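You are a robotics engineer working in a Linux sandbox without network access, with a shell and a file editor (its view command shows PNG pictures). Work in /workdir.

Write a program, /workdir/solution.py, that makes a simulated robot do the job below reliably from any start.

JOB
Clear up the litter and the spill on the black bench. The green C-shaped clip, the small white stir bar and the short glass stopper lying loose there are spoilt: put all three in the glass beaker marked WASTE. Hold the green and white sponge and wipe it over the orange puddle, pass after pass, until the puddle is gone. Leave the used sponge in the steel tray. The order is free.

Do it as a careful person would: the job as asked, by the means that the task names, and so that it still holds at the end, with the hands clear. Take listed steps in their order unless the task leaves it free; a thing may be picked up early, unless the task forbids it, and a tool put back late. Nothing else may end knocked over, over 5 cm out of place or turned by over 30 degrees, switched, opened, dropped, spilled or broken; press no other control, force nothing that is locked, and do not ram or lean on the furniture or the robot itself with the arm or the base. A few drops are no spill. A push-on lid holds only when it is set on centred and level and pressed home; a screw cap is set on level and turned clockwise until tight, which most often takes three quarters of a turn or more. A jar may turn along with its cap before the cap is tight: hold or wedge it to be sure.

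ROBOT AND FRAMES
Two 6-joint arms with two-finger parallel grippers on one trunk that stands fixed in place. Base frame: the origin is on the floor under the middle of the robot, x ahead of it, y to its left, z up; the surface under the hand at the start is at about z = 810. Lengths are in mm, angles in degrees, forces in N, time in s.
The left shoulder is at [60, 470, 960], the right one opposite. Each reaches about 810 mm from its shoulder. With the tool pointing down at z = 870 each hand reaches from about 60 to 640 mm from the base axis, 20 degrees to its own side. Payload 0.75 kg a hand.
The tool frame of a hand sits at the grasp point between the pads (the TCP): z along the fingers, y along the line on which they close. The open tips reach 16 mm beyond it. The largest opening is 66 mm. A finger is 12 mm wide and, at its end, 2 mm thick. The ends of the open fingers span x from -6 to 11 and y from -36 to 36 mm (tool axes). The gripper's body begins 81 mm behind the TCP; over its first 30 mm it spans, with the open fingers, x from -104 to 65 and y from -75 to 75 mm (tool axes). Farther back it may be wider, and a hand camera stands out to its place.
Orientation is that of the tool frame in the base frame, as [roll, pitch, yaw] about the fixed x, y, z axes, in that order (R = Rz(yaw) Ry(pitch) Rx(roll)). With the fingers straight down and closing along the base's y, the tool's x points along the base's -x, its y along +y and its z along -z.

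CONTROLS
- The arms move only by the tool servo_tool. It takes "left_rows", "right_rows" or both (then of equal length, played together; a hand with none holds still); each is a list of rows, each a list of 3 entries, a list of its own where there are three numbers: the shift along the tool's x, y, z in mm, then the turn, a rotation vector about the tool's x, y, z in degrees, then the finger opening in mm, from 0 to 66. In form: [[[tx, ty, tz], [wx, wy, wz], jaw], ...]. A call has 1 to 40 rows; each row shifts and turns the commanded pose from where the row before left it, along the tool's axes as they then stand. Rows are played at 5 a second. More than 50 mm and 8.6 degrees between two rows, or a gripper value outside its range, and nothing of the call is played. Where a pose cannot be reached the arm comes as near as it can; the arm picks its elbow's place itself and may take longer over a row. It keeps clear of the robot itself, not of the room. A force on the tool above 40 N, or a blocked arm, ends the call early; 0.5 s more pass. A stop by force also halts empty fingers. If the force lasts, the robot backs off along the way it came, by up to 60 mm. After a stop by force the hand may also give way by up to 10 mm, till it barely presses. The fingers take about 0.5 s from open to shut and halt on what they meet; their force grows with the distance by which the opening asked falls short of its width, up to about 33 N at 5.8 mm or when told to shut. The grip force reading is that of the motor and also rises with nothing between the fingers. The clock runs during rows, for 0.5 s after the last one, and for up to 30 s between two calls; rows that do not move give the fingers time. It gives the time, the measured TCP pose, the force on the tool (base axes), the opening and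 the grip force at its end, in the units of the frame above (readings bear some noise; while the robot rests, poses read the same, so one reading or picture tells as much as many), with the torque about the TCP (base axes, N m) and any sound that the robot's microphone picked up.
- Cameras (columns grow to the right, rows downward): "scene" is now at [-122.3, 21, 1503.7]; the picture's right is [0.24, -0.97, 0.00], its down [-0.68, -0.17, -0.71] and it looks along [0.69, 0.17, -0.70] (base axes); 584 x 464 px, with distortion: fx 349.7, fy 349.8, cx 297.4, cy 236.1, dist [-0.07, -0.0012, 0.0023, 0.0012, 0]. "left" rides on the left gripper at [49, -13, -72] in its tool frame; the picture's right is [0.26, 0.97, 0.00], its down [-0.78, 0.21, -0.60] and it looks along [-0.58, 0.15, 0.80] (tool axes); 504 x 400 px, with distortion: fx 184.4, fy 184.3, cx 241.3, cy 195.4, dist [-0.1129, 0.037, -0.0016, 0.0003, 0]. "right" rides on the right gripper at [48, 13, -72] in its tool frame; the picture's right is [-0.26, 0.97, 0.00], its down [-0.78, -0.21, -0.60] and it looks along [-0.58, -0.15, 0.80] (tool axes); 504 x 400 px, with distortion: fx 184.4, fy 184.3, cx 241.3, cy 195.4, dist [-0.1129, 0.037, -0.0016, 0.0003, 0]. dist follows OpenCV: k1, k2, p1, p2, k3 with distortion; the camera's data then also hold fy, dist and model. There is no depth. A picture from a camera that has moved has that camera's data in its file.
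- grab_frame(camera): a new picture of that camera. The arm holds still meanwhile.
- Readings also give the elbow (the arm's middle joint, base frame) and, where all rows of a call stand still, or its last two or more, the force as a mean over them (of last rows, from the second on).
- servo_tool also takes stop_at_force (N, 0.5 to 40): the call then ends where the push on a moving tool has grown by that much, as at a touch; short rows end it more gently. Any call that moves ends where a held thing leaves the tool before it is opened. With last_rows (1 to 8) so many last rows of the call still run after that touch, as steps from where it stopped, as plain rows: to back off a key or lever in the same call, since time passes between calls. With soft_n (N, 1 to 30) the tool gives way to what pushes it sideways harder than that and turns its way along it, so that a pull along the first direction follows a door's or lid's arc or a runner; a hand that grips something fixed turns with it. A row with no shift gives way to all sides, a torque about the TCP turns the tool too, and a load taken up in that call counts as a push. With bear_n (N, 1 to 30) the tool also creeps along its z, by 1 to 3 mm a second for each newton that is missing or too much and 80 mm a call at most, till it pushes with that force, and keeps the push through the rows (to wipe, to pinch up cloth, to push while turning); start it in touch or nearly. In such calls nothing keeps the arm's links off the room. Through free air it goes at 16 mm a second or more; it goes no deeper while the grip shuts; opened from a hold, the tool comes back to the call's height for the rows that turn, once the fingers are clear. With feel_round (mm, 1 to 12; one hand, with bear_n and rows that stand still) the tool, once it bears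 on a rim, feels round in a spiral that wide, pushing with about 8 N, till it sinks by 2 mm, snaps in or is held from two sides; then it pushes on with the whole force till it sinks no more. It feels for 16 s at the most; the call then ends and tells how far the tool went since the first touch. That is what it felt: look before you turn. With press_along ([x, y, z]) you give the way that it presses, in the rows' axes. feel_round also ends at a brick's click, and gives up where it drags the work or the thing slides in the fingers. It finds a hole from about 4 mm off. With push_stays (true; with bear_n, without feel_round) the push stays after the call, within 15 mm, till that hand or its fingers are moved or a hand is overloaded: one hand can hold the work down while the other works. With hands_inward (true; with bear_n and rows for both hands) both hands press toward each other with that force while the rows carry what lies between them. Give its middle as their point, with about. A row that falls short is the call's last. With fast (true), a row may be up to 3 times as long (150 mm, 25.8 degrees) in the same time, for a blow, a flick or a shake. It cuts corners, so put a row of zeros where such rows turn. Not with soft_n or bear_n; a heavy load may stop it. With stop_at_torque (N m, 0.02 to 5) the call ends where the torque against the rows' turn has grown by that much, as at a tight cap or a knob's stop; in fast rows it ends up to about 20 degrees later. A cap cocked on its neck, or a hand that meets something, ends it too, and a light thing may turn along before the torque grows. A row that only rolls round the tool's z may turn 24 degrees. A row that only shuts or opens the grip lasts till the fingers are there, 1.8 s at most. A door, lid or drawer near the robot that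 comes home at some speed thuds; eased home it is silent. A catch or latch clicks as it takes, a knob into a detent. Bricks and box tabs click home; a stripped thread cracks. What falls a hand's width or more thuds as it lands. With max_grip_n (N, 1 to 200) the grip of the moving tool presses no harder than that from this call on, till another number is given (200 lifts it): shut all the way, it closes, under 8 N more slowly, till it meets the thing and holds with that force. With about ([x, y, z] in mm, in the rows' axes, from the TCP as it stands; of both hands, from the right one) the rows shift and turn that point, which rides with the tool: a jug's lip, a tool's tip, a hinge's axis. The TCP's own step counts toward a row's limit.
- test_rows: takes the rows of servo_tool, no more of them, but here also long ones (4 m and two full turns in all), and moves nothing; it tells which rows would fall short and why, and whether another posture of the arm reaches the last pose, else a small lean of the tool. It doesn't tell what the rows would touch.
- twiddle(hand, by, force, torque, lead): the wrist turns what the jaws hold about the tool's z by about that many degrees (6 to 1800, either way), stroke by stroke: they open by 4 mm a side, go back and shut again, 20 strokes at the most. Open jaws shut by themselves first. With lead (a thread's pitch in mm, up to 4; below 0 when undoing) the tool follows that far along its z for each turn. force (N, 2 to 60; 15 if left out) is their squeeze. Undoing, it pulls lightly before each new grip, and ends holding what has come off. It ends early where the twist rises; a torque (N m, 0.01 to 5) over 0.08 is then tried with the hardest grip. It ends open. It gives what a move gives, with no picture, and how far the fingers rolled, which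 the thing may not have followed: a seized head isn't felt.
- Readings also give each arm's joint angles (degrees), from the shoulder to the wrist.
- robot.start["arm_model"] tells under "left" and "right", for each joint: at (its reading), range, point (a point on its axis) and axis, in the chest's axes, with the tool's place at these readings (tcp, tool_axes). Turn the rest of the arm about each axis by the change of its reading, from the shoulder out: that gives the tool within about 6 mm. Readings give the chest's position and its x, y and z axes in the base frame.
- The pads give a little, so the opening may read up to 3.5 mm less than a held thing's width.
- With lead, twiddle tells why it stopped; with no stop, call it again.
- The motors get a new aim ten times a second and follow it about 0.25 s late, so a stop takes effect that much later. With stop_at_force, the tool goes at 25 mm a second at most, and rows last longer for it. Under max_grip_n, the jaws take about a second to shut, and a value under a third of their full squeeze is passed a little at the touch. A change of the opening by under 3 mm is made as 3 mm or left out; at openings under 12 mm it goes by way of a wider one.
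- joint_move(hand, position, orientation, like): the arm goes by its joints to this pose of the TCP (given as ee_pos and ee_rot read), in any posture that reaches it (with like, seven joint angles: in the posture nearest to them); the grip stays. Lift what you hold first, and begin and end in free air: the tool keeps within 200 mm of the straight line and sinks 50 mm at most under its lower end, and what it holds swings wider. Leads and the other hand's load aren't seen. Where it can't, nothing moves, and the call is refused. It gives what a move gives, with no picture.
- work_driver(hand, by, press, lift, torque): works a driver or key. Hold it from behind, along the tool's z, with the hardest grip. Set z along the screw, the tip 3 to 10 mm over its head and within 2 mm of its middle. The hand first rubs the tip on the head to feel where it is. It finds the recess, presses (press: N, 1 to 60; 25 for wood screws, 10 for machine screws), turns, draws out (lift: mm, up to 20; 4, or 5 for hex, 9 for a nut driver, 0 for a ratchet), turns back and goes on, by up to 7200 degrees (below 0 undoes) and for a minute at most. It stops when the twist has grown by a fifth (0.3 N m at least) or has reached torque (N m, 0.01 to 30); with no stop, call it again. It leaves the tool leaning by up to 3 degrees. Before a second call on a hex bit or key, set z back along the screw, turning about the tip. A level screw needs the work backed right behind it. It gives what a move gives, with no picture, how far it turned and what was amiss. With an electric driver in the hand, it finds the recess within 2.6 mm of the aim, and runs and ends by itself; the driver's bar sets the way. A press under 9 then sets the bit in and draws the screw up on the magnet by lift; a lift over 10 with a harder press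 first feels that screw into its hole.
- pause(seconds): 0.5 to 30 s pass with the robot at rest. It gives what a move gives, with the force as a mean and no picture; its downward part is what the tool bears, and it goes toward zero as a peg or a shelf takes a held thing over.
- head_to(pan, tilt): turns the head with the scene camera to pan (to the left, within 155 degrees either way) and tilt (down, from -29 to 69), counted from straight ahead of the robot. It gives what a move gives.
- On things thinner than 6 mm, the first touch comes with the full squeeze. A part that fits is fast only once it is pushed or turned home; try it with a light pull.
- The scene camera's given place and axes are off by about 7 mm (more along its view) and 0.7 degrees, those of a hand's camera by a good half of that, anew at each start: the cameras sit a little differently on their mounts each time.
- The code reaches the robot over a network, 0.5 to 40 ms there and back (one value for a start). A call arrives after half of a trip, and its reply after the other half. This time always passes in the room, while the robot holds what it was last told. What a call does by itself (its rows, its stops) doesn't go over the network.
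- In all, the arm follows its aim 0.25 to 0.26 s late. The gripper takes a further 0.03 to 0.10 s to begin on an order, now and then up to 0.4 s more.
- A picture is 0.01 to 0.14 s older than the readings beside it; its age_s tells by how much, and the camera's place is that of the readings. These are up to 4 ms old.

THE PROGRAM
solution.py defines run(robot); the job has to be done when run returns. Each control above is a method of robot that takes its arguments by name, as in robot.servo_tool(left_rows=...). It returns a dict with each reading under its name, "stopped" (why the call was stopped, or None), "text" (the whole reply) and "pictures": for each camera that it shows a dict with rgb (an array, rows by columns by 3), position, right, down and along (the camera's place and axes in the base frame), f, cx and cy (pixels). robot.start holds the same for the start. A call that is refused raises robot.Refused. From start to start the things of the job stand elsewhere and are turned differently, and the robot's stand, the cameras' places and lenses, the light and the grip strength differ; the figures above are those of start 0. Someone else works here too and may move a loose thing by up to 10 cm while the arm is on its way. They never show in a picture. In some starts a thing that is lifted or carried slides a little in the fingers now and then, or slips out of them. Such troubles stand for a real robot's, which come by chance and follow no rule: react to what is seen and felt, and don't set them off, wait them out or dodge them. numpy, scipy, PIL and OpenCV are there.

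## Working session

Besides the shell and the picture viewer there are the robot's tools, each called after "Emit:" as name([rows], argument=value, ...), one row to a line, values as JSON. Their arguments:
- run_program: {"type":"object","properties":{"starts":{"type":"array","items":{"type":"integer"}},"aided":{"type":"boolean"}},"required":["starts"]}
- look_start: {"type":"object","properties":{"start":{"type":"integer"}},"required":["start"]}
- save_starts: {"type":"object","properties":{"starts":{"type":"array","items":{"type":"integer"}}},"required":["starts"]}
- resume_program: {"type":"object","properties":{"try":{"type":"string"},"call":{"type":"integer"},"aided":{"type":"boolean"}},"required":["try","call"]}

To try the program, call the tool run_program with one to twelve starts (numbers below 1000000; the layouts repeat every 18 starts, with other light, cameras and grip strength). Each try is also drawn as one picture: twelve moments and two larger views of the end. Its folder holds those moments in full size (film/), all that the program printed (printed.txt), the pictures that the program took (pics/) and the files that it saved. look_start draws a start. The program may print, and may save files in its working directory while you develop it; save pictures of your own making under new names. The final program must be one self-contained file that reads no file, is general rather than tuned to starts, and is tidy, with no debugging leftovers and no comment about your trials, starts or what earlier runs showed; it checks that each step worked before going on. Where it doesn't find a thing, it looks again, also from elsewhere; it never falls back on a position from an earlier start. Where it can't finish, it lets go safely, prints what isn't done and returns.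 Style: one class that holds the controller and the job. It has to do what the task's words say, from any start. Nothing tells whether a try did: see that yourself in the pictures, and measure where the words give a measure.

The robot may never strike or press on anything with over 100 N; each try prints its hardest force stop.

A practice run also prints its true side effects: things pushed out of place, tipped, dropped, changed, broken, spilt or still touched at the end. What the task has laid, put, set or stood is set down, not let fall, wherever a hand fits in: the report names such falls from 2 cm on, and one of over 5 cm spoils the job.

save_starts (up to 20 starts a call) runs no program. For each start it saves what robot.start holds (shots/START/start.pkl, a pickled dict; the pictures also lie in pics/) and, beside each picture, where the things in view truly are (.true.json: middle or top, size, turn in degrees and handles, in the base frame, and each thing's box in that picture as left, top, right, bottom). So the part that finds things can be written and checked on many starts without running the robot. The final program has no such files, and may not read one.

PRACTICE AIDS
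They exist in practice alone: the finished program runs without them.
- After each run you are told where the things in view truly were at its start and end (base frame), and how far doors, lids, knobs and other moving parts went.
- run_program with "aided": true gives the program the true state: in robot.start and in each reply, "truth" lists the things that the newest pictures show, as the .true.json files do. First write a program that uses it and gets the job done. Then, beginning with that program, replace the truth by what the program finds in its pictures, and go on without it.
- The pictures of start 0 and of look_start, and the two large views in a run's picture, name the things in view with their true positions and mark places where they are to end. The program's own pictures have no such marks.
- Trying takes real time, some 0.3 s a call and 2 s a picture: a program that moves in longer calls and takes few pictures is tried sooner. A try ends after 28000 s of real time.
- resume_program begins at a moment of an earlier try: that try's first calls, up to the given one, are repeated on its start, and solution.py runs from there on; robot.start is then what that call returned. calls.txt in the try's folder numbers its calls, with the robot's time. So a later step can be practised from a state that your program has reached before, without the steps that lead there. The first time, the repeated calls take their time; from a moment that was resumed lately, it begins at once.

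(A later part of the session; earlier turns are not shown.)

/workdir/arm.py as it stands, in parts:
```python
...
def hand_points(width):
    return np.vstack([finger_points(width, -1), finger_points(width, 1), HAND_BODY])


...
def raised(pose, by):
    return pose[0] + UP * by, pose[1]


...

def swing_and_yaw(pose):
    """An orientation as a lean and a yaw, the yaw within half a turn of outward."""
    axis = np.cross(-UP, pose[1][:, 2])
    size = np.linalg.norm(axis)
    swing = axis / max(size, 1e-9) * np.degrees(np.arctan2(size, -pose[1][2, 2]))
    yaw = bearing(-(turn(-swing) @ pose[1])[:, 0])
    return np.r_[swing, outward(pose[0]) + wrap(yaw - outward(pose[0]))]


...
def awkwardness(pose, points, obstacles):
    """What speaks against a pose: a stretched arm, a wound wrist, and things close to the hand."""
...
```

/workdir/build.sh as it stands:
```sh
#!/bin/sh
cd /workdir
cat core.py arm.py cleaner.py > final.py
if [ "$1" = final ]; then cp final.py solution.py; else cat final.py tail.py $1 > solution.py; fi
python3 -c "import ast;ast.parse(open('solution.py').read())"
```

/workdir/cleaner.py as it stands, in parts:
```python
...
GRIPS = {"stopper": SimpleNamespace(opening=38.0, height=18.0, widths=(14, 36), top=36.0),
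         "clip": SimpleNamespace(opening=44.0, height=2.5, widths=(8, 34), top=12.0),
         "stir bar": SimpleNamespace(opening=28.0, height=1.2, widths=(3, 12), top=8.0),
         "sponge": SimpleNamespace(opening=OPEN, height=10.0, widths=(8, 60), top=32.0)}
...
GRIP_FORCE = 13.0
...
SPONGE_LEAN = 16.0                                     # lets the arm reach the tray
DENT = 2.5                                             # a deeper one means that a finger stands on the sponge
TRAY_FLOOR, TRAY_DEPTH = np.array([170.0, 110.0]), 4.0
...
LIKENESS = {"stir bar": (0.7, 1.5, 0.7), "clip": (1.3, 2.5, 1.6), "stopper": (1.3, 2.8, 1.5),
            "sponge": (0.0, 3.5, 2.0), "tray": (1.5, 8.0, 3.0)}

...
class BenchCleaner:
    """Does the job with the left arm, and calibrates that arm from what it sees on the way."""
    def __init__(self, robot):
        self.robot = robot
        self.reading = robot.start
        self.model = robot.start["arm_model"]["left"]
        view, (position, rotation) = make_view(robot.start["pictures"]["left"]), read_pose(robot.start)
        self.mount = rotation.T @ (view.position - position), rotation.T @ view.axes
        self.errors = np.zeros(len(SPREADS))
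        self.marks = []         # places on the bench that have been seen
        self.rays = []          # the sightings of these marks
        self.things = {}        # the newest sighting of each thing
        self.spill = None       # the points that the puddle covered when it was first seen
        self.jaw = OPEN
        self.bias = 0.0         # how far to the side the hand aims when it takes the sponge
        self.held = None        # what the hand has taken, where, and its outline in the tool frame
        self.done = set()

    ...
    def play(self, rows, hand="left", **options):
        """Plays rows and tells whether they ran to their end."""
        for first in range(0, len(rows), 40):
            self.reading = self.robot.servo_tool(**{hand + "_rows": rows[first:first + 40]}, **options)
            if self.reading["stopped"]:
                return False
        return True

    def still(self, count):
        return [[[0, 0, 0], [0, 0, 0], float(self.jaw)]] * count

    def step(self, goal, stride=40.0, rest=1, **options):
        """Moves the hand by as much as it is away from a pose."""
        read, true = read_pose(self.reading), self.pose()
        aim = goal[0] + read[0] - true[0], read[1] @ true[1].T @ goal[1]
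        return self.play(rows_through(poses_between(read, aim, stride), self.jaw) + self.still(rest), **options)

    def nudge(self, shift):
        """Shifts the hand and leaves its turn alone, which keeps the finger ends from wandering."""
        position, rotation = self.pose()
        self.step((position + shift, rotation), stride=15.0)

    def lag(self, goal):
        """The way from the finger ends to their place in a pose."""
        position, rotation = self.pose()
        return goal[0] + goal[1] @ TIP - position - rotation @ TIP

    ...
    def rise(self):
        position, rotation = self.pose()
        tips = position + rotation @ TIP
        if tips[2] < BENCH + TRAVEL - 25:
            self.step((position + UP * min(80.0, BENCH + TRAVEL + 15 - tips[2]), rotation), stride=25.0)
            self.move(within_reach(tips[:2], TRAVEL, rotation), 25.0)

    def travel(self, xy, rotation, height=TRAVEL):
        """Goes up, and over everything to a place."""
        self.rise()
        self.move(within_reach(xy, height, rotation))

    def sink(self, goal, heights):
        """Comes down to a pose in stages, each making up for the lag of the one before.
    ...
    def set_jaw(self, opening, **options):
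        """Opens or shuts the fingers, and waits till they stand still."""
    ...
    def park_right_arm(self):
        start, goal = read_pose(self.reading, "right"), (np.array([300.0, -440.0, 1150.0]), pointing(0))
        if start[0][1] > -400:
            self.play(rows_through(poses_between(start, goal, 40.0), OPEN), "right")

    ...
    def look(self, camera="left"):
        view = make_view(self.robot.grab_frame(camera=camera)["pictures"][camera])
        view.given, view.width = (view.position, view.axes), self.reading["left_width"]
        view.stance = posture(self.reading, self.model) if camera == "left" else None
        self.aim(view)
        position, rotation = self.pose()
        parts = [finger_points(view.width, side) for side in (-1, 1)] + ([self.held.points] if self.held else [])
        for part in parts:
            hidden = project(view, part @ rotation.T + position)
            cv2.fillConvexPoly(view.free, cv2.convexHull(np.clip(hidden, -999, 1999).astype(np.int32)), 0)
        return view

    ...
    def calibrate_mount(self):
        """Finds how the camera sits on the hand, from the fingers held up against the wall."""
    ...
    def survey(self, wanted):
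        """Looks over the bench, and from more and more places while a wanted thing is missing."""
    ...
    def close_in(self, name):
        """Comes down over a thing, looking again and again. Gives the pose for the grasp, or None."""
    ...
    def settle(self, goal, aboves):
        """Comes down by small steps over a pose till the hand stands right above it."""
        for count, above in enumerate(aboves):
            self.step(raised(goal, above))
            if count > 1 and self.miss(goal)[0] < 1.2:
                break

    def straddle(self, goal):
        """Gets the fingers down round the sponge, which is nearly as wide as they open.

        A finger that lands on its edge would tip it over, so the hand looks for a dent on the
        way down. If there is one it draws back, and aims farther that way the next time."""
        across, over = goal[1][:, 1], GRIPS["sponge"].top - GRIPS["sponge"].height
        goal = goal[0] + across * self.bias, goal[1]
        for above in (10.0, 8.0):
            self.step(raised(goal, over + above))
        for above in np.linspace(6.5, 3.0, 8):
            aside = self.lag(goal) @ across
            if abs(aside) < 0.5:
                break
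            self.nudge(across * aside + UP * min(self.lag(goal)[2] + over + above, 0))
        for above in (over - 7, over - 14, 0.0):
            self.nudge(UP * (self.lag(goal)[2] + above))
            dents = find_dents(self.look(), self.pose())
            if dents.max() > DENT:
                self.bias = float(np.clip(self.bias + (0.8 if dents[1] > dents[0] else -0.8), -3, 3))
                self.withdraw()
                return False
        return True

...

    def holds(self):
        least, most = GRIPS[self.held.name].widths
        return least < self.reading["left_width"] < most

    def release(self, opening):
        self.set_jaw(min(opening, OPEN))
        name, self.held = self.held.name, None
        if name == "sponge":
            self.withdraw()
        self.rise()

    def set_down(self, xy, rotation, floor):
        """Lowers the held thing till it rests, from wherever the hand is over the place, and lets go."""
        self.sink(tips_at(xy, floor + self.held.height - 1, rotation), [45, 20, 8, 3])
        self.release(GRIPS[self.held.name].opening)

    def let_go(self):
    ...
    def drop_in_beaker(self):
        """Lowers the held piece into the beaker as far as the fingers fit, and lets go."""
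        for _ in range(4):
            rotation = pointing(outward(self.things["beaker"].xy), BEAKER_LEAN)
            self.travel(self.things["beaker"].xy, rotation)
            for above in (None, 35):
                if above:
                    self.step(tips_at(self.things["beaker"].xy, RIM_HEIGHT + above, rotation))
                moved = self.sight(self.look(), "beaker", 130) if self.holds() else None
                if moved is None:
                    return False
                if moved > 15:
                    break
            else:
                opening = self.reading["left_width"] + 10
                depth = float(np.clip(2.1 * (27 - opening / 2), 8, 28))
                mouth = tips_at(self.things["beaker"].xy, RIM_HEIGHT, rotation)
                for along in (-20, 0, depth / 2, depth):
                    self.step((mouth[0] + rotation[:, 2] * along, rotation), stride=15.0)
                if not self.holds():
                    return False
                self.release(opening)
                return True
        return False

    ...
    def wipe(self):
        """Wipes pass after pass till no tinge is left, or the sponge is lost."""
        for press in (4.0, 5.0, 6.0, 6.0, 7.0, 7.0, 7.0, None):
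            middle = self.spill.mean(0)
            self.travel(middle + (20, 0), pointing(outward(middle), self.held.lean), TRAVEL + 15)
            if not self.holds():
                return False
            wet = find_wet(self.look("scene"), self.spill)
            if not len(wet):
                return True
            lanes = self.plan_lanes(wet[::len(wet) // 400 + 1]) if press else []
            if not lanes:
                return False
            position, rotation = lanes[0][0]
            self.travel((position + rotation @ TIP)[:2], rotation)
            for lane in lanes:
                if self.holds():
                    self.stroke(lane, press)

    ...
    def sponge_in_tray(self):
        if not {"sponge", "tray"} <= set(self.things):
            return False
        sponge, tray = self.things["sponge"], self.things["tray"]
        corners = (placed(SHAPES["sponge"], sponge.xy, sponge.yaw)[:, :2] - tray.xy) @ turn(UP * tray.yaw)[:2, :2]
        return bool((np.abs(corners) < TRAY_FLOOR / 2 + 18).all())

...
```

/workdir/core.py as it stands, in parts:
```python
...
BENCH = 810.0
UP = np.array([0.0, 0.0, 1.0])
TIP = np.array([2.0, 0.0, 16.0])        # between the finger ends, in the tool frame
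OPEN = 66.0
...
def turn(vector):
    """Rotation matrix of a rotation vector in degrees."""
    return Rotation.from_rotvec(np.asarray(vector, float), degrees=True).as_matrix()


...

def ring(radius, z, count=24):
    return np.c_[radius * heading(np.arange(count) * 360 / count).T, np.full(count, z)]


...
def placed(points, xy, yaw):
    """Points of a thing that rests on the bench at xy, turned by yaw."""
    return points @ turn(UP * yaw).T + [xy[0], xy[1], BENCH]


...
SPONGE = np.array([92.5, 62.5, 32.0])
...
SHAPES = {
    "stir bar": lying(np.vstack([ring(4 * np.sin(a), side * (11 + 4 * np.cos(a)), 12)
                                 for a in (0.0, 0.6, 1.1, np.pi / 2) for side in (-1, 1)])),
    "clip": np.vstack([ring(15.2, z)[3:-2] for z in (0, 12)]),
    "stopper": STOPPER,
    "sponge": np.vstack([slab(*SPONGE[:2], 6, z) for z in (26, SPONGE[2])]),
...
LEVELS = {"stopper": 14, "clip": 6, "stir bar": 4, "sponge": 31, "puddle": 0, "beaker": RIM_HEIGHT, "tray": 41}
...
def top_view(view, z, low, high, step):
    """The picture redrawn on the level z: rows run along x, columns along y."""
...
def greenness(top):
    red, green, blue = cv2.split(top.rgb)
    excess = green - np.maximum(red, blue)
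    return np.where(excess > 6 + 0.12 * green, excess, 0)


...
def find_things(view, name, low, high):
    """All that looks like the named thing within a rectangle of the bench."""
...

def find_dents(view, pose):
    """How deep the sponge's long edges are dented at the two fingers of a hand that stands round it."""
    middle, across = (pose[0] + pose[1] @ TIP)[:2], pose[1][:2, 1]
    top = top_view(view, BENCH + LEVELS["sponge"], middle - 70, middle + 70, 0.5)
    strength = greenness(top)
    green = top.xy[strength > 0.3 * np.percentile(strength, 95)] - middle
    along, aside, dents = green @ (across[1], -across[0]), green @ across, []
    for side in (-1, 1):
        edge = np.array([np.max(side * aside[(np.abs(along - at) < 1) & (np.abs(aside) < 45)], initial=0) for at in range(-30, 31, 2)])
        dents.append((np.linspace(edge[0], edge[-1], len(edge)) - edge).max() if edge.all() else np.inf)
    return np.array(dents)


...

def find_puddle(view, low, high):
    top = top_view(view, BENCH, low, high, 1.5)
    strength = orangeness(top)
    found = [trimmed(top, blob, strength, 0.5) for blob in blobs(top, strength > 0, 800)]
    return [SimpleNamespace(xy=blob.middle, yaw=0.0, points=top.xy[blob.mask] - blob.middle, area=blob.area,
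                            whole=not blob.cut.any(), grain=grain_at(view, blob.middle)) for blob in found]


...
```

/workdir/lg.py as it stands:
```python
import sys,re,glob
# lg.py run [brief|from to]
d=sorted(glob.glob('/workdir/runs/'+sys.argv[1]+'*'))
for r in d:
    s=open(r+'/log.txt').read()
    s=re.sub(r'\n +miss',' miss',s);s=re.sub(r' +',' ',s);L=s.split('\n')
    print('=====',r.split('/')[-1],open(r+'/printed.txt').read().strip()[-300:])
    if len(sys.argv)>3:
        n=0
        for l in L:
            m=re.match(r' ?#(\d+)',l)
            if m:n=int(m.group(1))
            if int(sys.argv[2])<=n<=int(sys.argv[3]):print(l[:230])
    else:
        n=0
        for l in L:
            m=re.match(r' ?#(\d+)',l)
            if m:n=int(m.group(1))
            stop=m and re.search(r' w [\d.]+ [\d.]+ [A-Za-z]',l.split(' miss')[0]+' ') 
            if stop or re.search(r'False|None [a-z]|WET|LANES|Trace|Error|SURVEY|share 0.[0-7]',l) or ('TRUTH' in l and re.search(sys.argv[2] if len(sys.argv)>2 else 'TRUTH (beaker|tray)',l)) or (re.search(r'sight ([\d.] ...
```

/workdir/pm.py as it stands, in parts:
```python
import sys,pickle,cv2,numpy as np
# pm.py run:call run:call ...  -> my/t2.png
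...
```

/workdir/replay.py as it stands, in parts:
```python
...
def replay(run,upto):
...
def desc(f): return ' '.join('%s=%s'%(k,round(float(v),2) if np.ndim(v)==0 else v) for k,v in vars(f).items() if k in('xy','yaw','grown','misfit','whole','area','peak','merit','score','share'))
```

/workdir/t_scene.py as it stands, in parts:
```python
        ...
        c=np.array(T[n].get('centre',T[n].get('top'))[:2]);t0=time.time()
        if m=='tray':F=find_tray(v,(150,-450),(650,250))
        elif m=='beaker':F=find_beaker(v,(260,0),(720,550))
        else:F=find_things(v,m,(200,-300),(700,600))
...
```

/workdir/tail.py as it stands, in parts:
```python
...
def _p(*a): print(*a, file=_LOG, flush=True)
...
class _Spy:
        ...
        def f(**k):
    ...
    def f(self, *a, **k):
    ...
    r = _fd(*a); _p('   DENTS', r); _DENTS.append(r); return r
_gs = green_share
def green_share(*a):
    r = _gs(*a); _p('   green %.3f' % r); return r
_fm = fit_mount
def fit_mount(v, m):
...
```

View /workdir/start0/pics/000_scene.png

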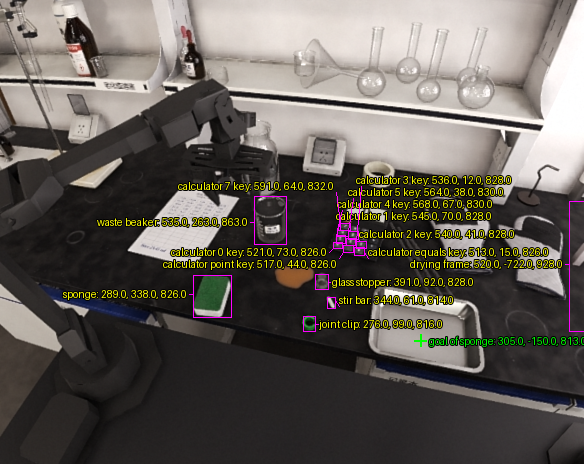

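```bash
cd /workdir && python3 pm.py 018_start2:17 19 26 28 && cat replay.py dev.py | head -80
```

```text
import pickle,glob,sys,importlib
import numpy as np,cv2
sys.path.insert(0,'/workdir')
import final as F
from final import *
np.set_printoptions(suppress=True,linewidth=220,precision=1)
class Stop(BaseException): pass
class Fake:
    class Refused(Exception): pass
    def __init__(s,run,upto):
        s.L=pickle.load(open(glob.glob('/workdir/runs/'+run+'*')[0]+'/log.pkl','rb'));s.n=0;s.upto=upto
        for c in s.L:
            for p in c[2].get('pictures',{}).values(): p['rgb']=cv2.imdecode(p['rgb'],1)
        s.start=s.L[0][2]
    def __getattr__(s,n):
        def f(**k):
            if s.n>=s.upto or s.n+1>=len(s.L): raise Stop()
            s.n+=1
            if s.L[s.n][0]!=n: print('diverged at',s.n,n,s.L[s.n][0]);raise Stop()
            return s.L[s.n][2]
        return f
def replay(run,upto):
    r=Fake(run,upto);c=BenchCleaner(r);c.views={};g=c.look
    def look(*a):
        v=g(*a);c.views[r.n]=v;return v
    c.look=look
    try:c.run()
    except Stop:pass
    return c
def show(im,name='/workdir/my/m.png'): cv2.imwrite(name,np.clip(im,0,255).astype('u1')[...,::-1] if im.ndim==3 else im)
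def desc(f): return ' '.join('%s=%s'%(k,round(float(v),2) if np.ndim(v)==0 else v) for k,v in vars(f).items() if k in('xy','yaw','grown','misfit','whole','area','peak','merit','score','share'))
from core import *
import pickle, json, glob
np.set_printoptions(suppress=True,linewidth=220,precision=1)
def truth(s):
    d={}
    for c in ['scene','left','right']:
        for t in json.load(open(f'shots/{s}/pics/000_{c}.true.json'))['things']: d[t['name']]=t
    return d
def show(im,name='my/m.png'): cv2.imwrite(name,np.clip(im,0,255).astype('u1')[...,::-1] if im.ndim==3 else im)
```

View /workdir/my/t2.png

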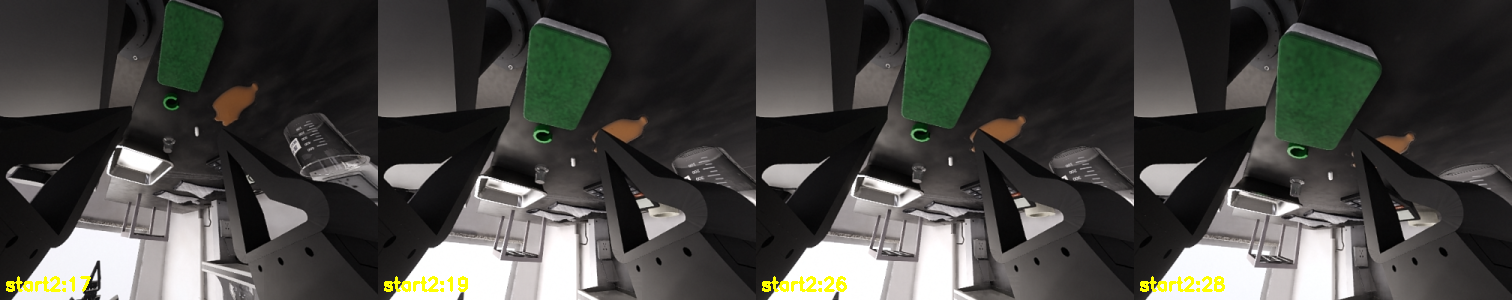

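```bash
cd /workdir && cp cleaner.py cleaner_v2.py && python3 - <<'EOF'
import re
s=open('cleaner.py').read()
a=s.index('    def straddle(self, goal):'); b=s.index('    def holds(self):')
new='''    def straddle(self, goal, floor):
        """Gets the fingers down round the sponge, which is nearly as wide as they open.

        A finger that landed on its edge would tip it over. So one finger comes down beside
        it and shoves it along, till the other has passed over its far edge."""
        obstacles, points = self.obstacles("sponge"), hand_points(OPEN)
        way = min(([raised(pose, floor) for pose in shove_poses(goal, side)] for side in (-1, 1)),
                  key=lambda poses: sum(awkwardness(pose, points, obstacles) for pose in poses))
        for pose in way:
            self.step(pose, stride=3.0)
        for above in (8.0, 2.0, 0.0):
            self.nudge(UP * (self.lag(goal)[2] + floor + above))
        if find_dents(self.look(), self.pose(), floor).max() > DENT:
            self.withdraw(floor)
            return False
        sponge, across = self.things["sponge"], goal[1][:2, 1]
        sponge.xy = sponge.xy + across * ((tips_of(self.pose())[:2] - sponge.xy) @ across)
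        return True

    def withdraw(self, floor):
        """Draws the open fingers up off the sponge, and works it loose while it hangs on one."""
        shake = [[[0, shift, 0], [0, 0, 0], OPEN] for shift in (20, -40, 40, -40, 20)]
        chew = [[[0, 0, 0], [0, 0, 0], jaw] for jaw in [30.0, 30.0, OPEN, OPEN] * 2]
        for attempt in range(12):
            if attempt % 3 == 0:
                self.nudge(UP * (BENCH + floor + 65 - tips_of(self.pose())[2]))
            if lies_flat(self.look(), tips_of(self.pose())[:2], floor):
                return
            if attempt % 3 == 0:
                self.play(chew + self.still(1), max_grip_n=200)
            elif attempt % 3 == 1:
                self.play(shake + self.still(1), fast=True)
            else:
                self.nudge(UP * (BENCH + floor + 19 - tips_of(self.pose())[2]))

    def reach_round(self, name, floor):
        """Brings the open fingers down on both sides of a thing, and tells whether that worked."""
        over = GRIPS[name].top - GRIPS[name].height
        for _ in range(4):
            goal = self.close_in(name)
            if goal is None:
                return False
            if name != "sponge":
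                self.settle(goal, over + np.array([10.0, 7.0, 4.5, 3.5, 2.5, 2.0]))
                return self.sink(goal, [over / 2, 2.0])
            if self.straddle(goal, floor):
                return True
        return False

    def pick(self, name):
        floor = TRAY_DEPTH * (name == "sponge" and self.sponge_in_tray())
        if not self.reach_round(name, floor):
            return False
        self.set_jaw(0.0, max_grip_n=GRIP_FORCE)
        fit, (position, rotation) = self.things.pop(name), self.pose()
        outline = SHAPES[name] * [1.1, 1.1, 1]
        outline = np.vstack([outline + UP * 3, outline * [1, 1, 0] - UP * 3]) + UP * floor
        self.held = SimpleNamespace(name=name, xy=fit.xy, floor=floor, rotation=rotation, height=GRIPS[name].height,
                                    lean=np.linalg.norm(swing_and_yaw((position, rotation))[:3]),
                                    points=(placed(outline, fit.xy, fit.yaw) - position) @ rotation)
        return self.holds()

'''
s=s[:a]+new+s[b:]
s=s.replace('''    def release(self, opening):
        self.set_jaw(min(opening, OPEN))
        name, self.held = self.held.name, None
        if name == "sponge":
            self.withdraw()
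        self.rise()
''','''    def release(self, opening):
        self.set_jaw(min(opening, OPEN))
        self.held = None
''')
s=s.replace('''        self.release(GRIPS[self.held.name].opening)
''','''        name = self.held.name
        self.release(GRIPS[name].opening)
        if name == "sponge":
            self.withdraw(floor)
        self.rise()
''')
s=s.replace('''                self.release(opening)
                return True''','''                self.release(opening)
                self.rise()
                return True''')
s=s.replace('''        self.bias = 0.0         # how far to the side the hand aims when it takes the sponge
''','')
s=s.replace('DENT = 2.5  ','DENT = 6.0  ')
s=s.replace('''        position, rotation = self.pose()
        return goal[0] + goal[1] @ TIP - position - rotation @ TIP
''','''        return tips_of(goal) - tips_of(self.pose())
''')
s=s.replace('''        tips = position + rotation @ TIP
''','''        tips = tips_of((position, rotation))
''')
s=s.replace('''            position, rotation = lanes[0][0]
            self.travel((position + rotation @ TIP)[:2], rotation)
''','''            self.travel(tips_of(lanes[0][0])[:2], lanes[0][0][1])
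''')
open('cleaner.py','w').write(s)

s=open('core.py').read()
a=s.index('def find_dents('); b=s.index('def find_puddle(')
s=s[:a]+'''def find_dents(view, pose, floor):
    """How deep the sponge's long edges are dented at the two fingers of a hand that stands round it."""
    middle, across = tips_of(pose)[:2], pose[1][:2, 1]
    top = top_view(view, BENCH + floor + LEVELS["sponge"], middle - 70, middle + 70, 0.5)
    strength = greenness(top)
    green = top.xy[strength > 0.3 * np.percentile(strength, 95)] - middle
    along, aside, dents = green @ (across[1], -across[0]), green @ across, []
    for side in (-1, 1):
        edge = np.array([np.max(side * aside[(np.abs(along - at) < 1) & (np.abs(aside) < 45)], initial=0)
                         for at in range(-30, 31, 2)])
        dents.append((np.linspace(edge[0], edge[-1], len(edge)) - edge).max() if edge.all() else np.inf)
    return np.array(dents)


def lies_flat(view, xy, floor):
    """Whether the sponge near a place looks no larger than it does when it lies on its floor."""
    view.position = view.position - UP * floor
    return all(fit.grown + fit.misfit < 6 for fit in find_things(view, "sponge", xy - 100, xy + 100))


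'''+s[b:]
s=s.replace('''def ring(radius, z, count=24):''','''def tips_of(pose):
    return pose[0] + pose[1] @ TIP


def ring(radius, z, count=24):''')
open('core.py','w').write(s)

s=open('arm.py').read()
s=s.replace('''def swing_and_yaw(pose):''','''def shove_poses(grasp, side):
    """A way into a grasp of the sponge on which the finger on one side leads, lower than the other."""
    middle, across, poses = np.r_[tips_of(grasp)[:2], BENCH + SPONGE[2]], side * grasp[1][:, 1], []
    for shift in (-21, -18, -15, -12, -8, -4, 0, 4, 8):
        rotation = turn((8.2 - 0.8 * shift) * np.cross(across, UP)) @ grasp[1]
        finger = middle + across * (shift - OPEN / 2) - UP * (6.3 + 0.5 * shift)
        poses.append((finger - rotation @ (TIP - (0, side * OPEN / 2, 0)), rotation))
    return poses


def swing_and_yaw(pose):''')
open('arm.py','w').write(s)

s=open('tail.py').read()
s=s.replace('''_gs = green_share
def green_share(*a):
    r = _gs(*a); _p('   green %.3f' % r); return r
''','''_lf = lies_flat
def lies_flat(v, xy, floor):
    r = _lf(v, xy, floor); _p('   FLAT', r, [(round(f.grown, 1), round(f.misfit, 1)) for f in find_things(v, 'sponge', xy - 100, xy + 100)]); return r
''')
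open('tail.py','w').write(s)
EOF
./build.sh && cat > t_merge.py <<'EOF'
from replay import *
def work(self):
    self.park_right_arm(); self.reading = self.robot.head_to(pan=12, tilt=50)
    self.calibrate_mount(); self.survey(list(LEVELS))
    r=self.robot
    while r.n<40 and r.n+1<len(r.L):
        if r.L[r.n+1][0]=='grab_frame':
            v=self.look(r.L[r.n+1][1]['camera'])
            for n in ('sponge','clip'):
                xy=self.things[n].xy
                print(r.n,n,[desc(f) for f in find_things(v,n,xy-100,xy+100)])
        else: r.n+=1; self.reading=r.L[r.n][2]
BenchCleaner.work=work
for run in sys.argv[1:]: replay(run,60)
EOF
python3 t_merge.py 018_start2 018_start13; python3 t_scene.py
```

```text
17 sponge ['xy=[271.1 256.7] yaw=105.62 grown=0.18 whole=0.0 misfit=0.37 area=5957.05']
17 clip ['xy=[293.1 164.9] yaw=50.68 grown=-0.13 whole=1.0 misfit=0.72 area=619.27']
19 sponge ['xy=[271.5 256.9] yaw=106.17 grown=-0.23 whole=1.0 misfit=1.94 area=5989.51']
19 clip ['xy=[293.  165.2] yaw=72.87 grown=-1.13 whole=1.0 misfit=1.52 area=672.14']
24 sponge ['xy=[271.6 256.6] yaw=105.58 grown=0.13 whole=0.0 misfit=0.29 area=5960.9']
24 clip ['xy=[293.3 164.6] yaw=50.41 grown=-0.2 whole=1.0 misfit=0.67 area=608.56']
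26 sponge ['xy=[271.4 257.1] yaw=106.26 grown=-0.24 whole=1.0 misfit=1.97 area=5970.39']
26 clip ['xy=[292.8 165.5] yaw=72.9 grown=-1.19 whole=1.0 misfit=1.4 area=680.36']
28 sponge ['xy=[271.2 257.3] yaw=106.31 grown=-0.63 whole=1.0 misfit=2.14 area=5950.13']
28 clip ['xy=[294.1 162.6] yaw=99.65 grown=-4.22 whole=1.0 misfit=2.59 area=611.09']
Not done: the stopper is not known to be in the beaker; the clip is not known to be in the beaker; the stir bar is not known to be in the beaker; the puddle is not wiped up; the sponge is not in the tray
18 sponge ['xy=[295.8 203.6] yaw=84.79 grown=0.83 whole=1.0 misfit=0.29 area=6152.04']
18 clip ['xy=[317.1 100.8] yaw=93.5 grown=0.65 whole=1.0 misfit=0.7 area=756.24']
20 sponge ['xy=[296.  204.5] yaw=84.73 grown=0.25 whole=1.0 misfit=0.31 area=6046.51']
20 clip ['xy=[317.5 103.3] yaw=88.21 grown=0.03 whole=1.0 misfit=0.81 area=813.75']
22 sponge ['xy=[296.4 204.1] yaw=85.08 grown=0.34 whole=1.0 misfit=1.56 area=6054.53']
22 clip ['xy=[318.2 104.2] yaw=89.53 grown=-2.32 whole=1.0 misfit=1.63 area=748.47']
32 sponge ['xy=[289.8 204.7] yaw=87.01 grown=-0.11 whole=1.0 misfit=1.36 area=5891.52']
32 clip ['xy=[322.9  98.9] yaw=108.67 grown=-8.82 whole=1.0 misfit=3.23 area=511.59']
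36 sponge ['xy=[291.1 205.4] yaw=86.57 grown=-0.54 whole=1.0 misfit=1.34 area=5663.2']
36 clip ['xy=[322.8  95.7] yaw=101.89 grown=-12.28 whole=1.0 misfit=5.0 area=353.38']
Not done: the stopper is not known to be in the beaker; the clip is not known to be in the beaker; the stir bar is not known to be in the beaker; the puddle is not wiped up; the sponge is not in the trayTraceback (most recent call last):
  File "/workdir/t_scene.py", line 12, in <module>
    else:F=find_things(v,m,(200,-300),(700,600))
           ~~~~~~~~~~~^^^^^^^^^^^^^^^^^^^^^^^^^^
  File "/workdir/core.py", line 257, in find_things
    step = float(np.clip(0.55 * grain_at(view, (low + high) / 2), 0.4, 1.6))
                                               ~~~~~~~~~~~~~^~~
TypeError: unsupported operand type(s) for /: 'tuple' and 'int'
```

```bash
cd /workdir && sed -i 's/"sponge": (0.0, 3.5, 2.0)/"sponge": (0.0, 3.5, 3.0)/' cleaner.py && sed -i 's/(150,-450),(650,250)/np.array((150,-450.)),np.array((650,250.))/; s/(260,0),(720,550)/np.array((260,0.)),np.array((720,550.))/; s/(200,-300),(700,600)/np.array((200,-300.)),np.array((700,600.))/' t_scene.py && python3 t_scene.py && ./build.sh && python3 lg.py 011_start15 NONE
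```

```text
clip miss [] t 0.02 false 0
  min [  2.57   1.26   0.31 814.08   0.  ] med [  9.32   2.19   0.53 916.45   0.  ] max [  23.35    2.94    1.07 1090.56    0.  ]
stir bar miss [] t 0.17 false 872
  min [  1.53   0.29   0.15 256.43 117.68] med [ 10.28   0.88   0.3  309.07 165.84] max [ 24.05   1.45   0.37 371.2  204.52]
[[  5.   327.7    1.03   0.26 225.81 154.72 694.2   72.19]
 [ 14.   109.38   0.65   0.3  112.51  27.17 196.62 256.29]
 [ 33.   279.76   0.87   0.42 374.79  24.8  219.53 254.23]
 [ 14.   209.15   0.52   0.25 102.28  43.58 196.39 -16.61]]
stopper miss [] t 0.19 false 879
  min [   0.95    0.91    0.33 1136.28   56.27] med [   9.01    1.78    0.52 1318.6    77.26] max [  25.67    2.98    0.79 1624.36  113.52]
[[   5.    423.17    0.45    0.75 1696.01  170.    683.54    2.21]
 [  20.    162.38    0.1     0.64  217.6    49.81  192.25   -2.08]
 [  19.    254.91    0.28    1.1  1359.67  160.83  677.35   61.95]
 [  13.    428.33   -0.39    0.77 1606.16  140.11  674.58  -26.72]]
sponge miss [] t 0.02 false 0
  min [   0.8    -0.82    0.36 5986.21    0.  ] med [   9.38    0.25    0.67 6297.26    0.  ] max [  25.61    1.05    1.08 6574.08    0.  ]
tray miss [] t 0.03 false 54
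  min [    2.23    -3.63     0.77 33820.16     0.  ] med [   10.17     0.53     1.21 36505.6      0.  ] max [   26.63     3.55     1.93 38289.92     0.  ]
[[    8.     363.57   -19.58     0.9  16081.92     0.     552.64  -416.2 ]
 [   11.     385.71   -30.35     1.35 15249.92     0.     591.89  -404.4 ]
 [   26.     317.57   -31.19     1.49 15779.84     0.     599.76  -268.17]
 [   17.     394.3    -31.55     1.4  18808.32     0.     544.44  -413.27]]
beaker miss [] t 0.11 false 50
  min [ 2.1  -1.25  0.42  0.38  0.  ] med [10.35  0.22  0.86  0.83  0.  ] max [31.43  1.22  1.06  1.    0.  ]
[[ 19.   306.23   0.07   0.31   0.25   0.   251.99  95.27]
 [ 37.   308.04   0.18   0.29   0.28   0.   255.44  90.37]
 [ 14.   281.14   1.5    0.29   0.29   0.   440.1   58.7 ]
 [ 33.   369.63   1.38   0.28   0.32   0.   241.88 227.59]]
[[ 15.    11.91   0.83   0.42   0.38   0.   602.44 352.33]
 [ 35.    13.41  -1.25   0.57   0.47   0.   481.12 379.17]
 [ 33.     3.81  -0.33   0.62   0.57   0.   593.28 345.95]
 [ 37.     4.02   0.53   0.65   0.53   0.   437.71 340.3 ]]
===== 011_start15 All done.
22 SURVEY ['stopper', 'clip', 'stir bar', 'sponge', 'puddle', 'beaker', 'tray'] views 8 rays 18
99  #99 t126 14 [ 588.6 351.3 1017.9] F [ 6.3 -1.2 3.2] w 0.0 0.1 stopped in row 14 (left hand): the held thing left the tool; the commanded pose is now the measured one miss [ 1.3 16.9 1.2] tip z 191.9 
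100 < drop_in_beaker False
113 SURVEY ['stir bar', 'beaker'] views 6 rays 41
161 SURVEY ['sponge', 'tray', 'beaker', 'puddle'] views 9 rays 53
192  WET 7614.0 [408.7 164.3]
192  LANES [16, 9, 11] [0, 0, 0] lean 28
241  WET 0.0 
262 SURVEY ['sponge', 'tray'] views 4 rays 55
```

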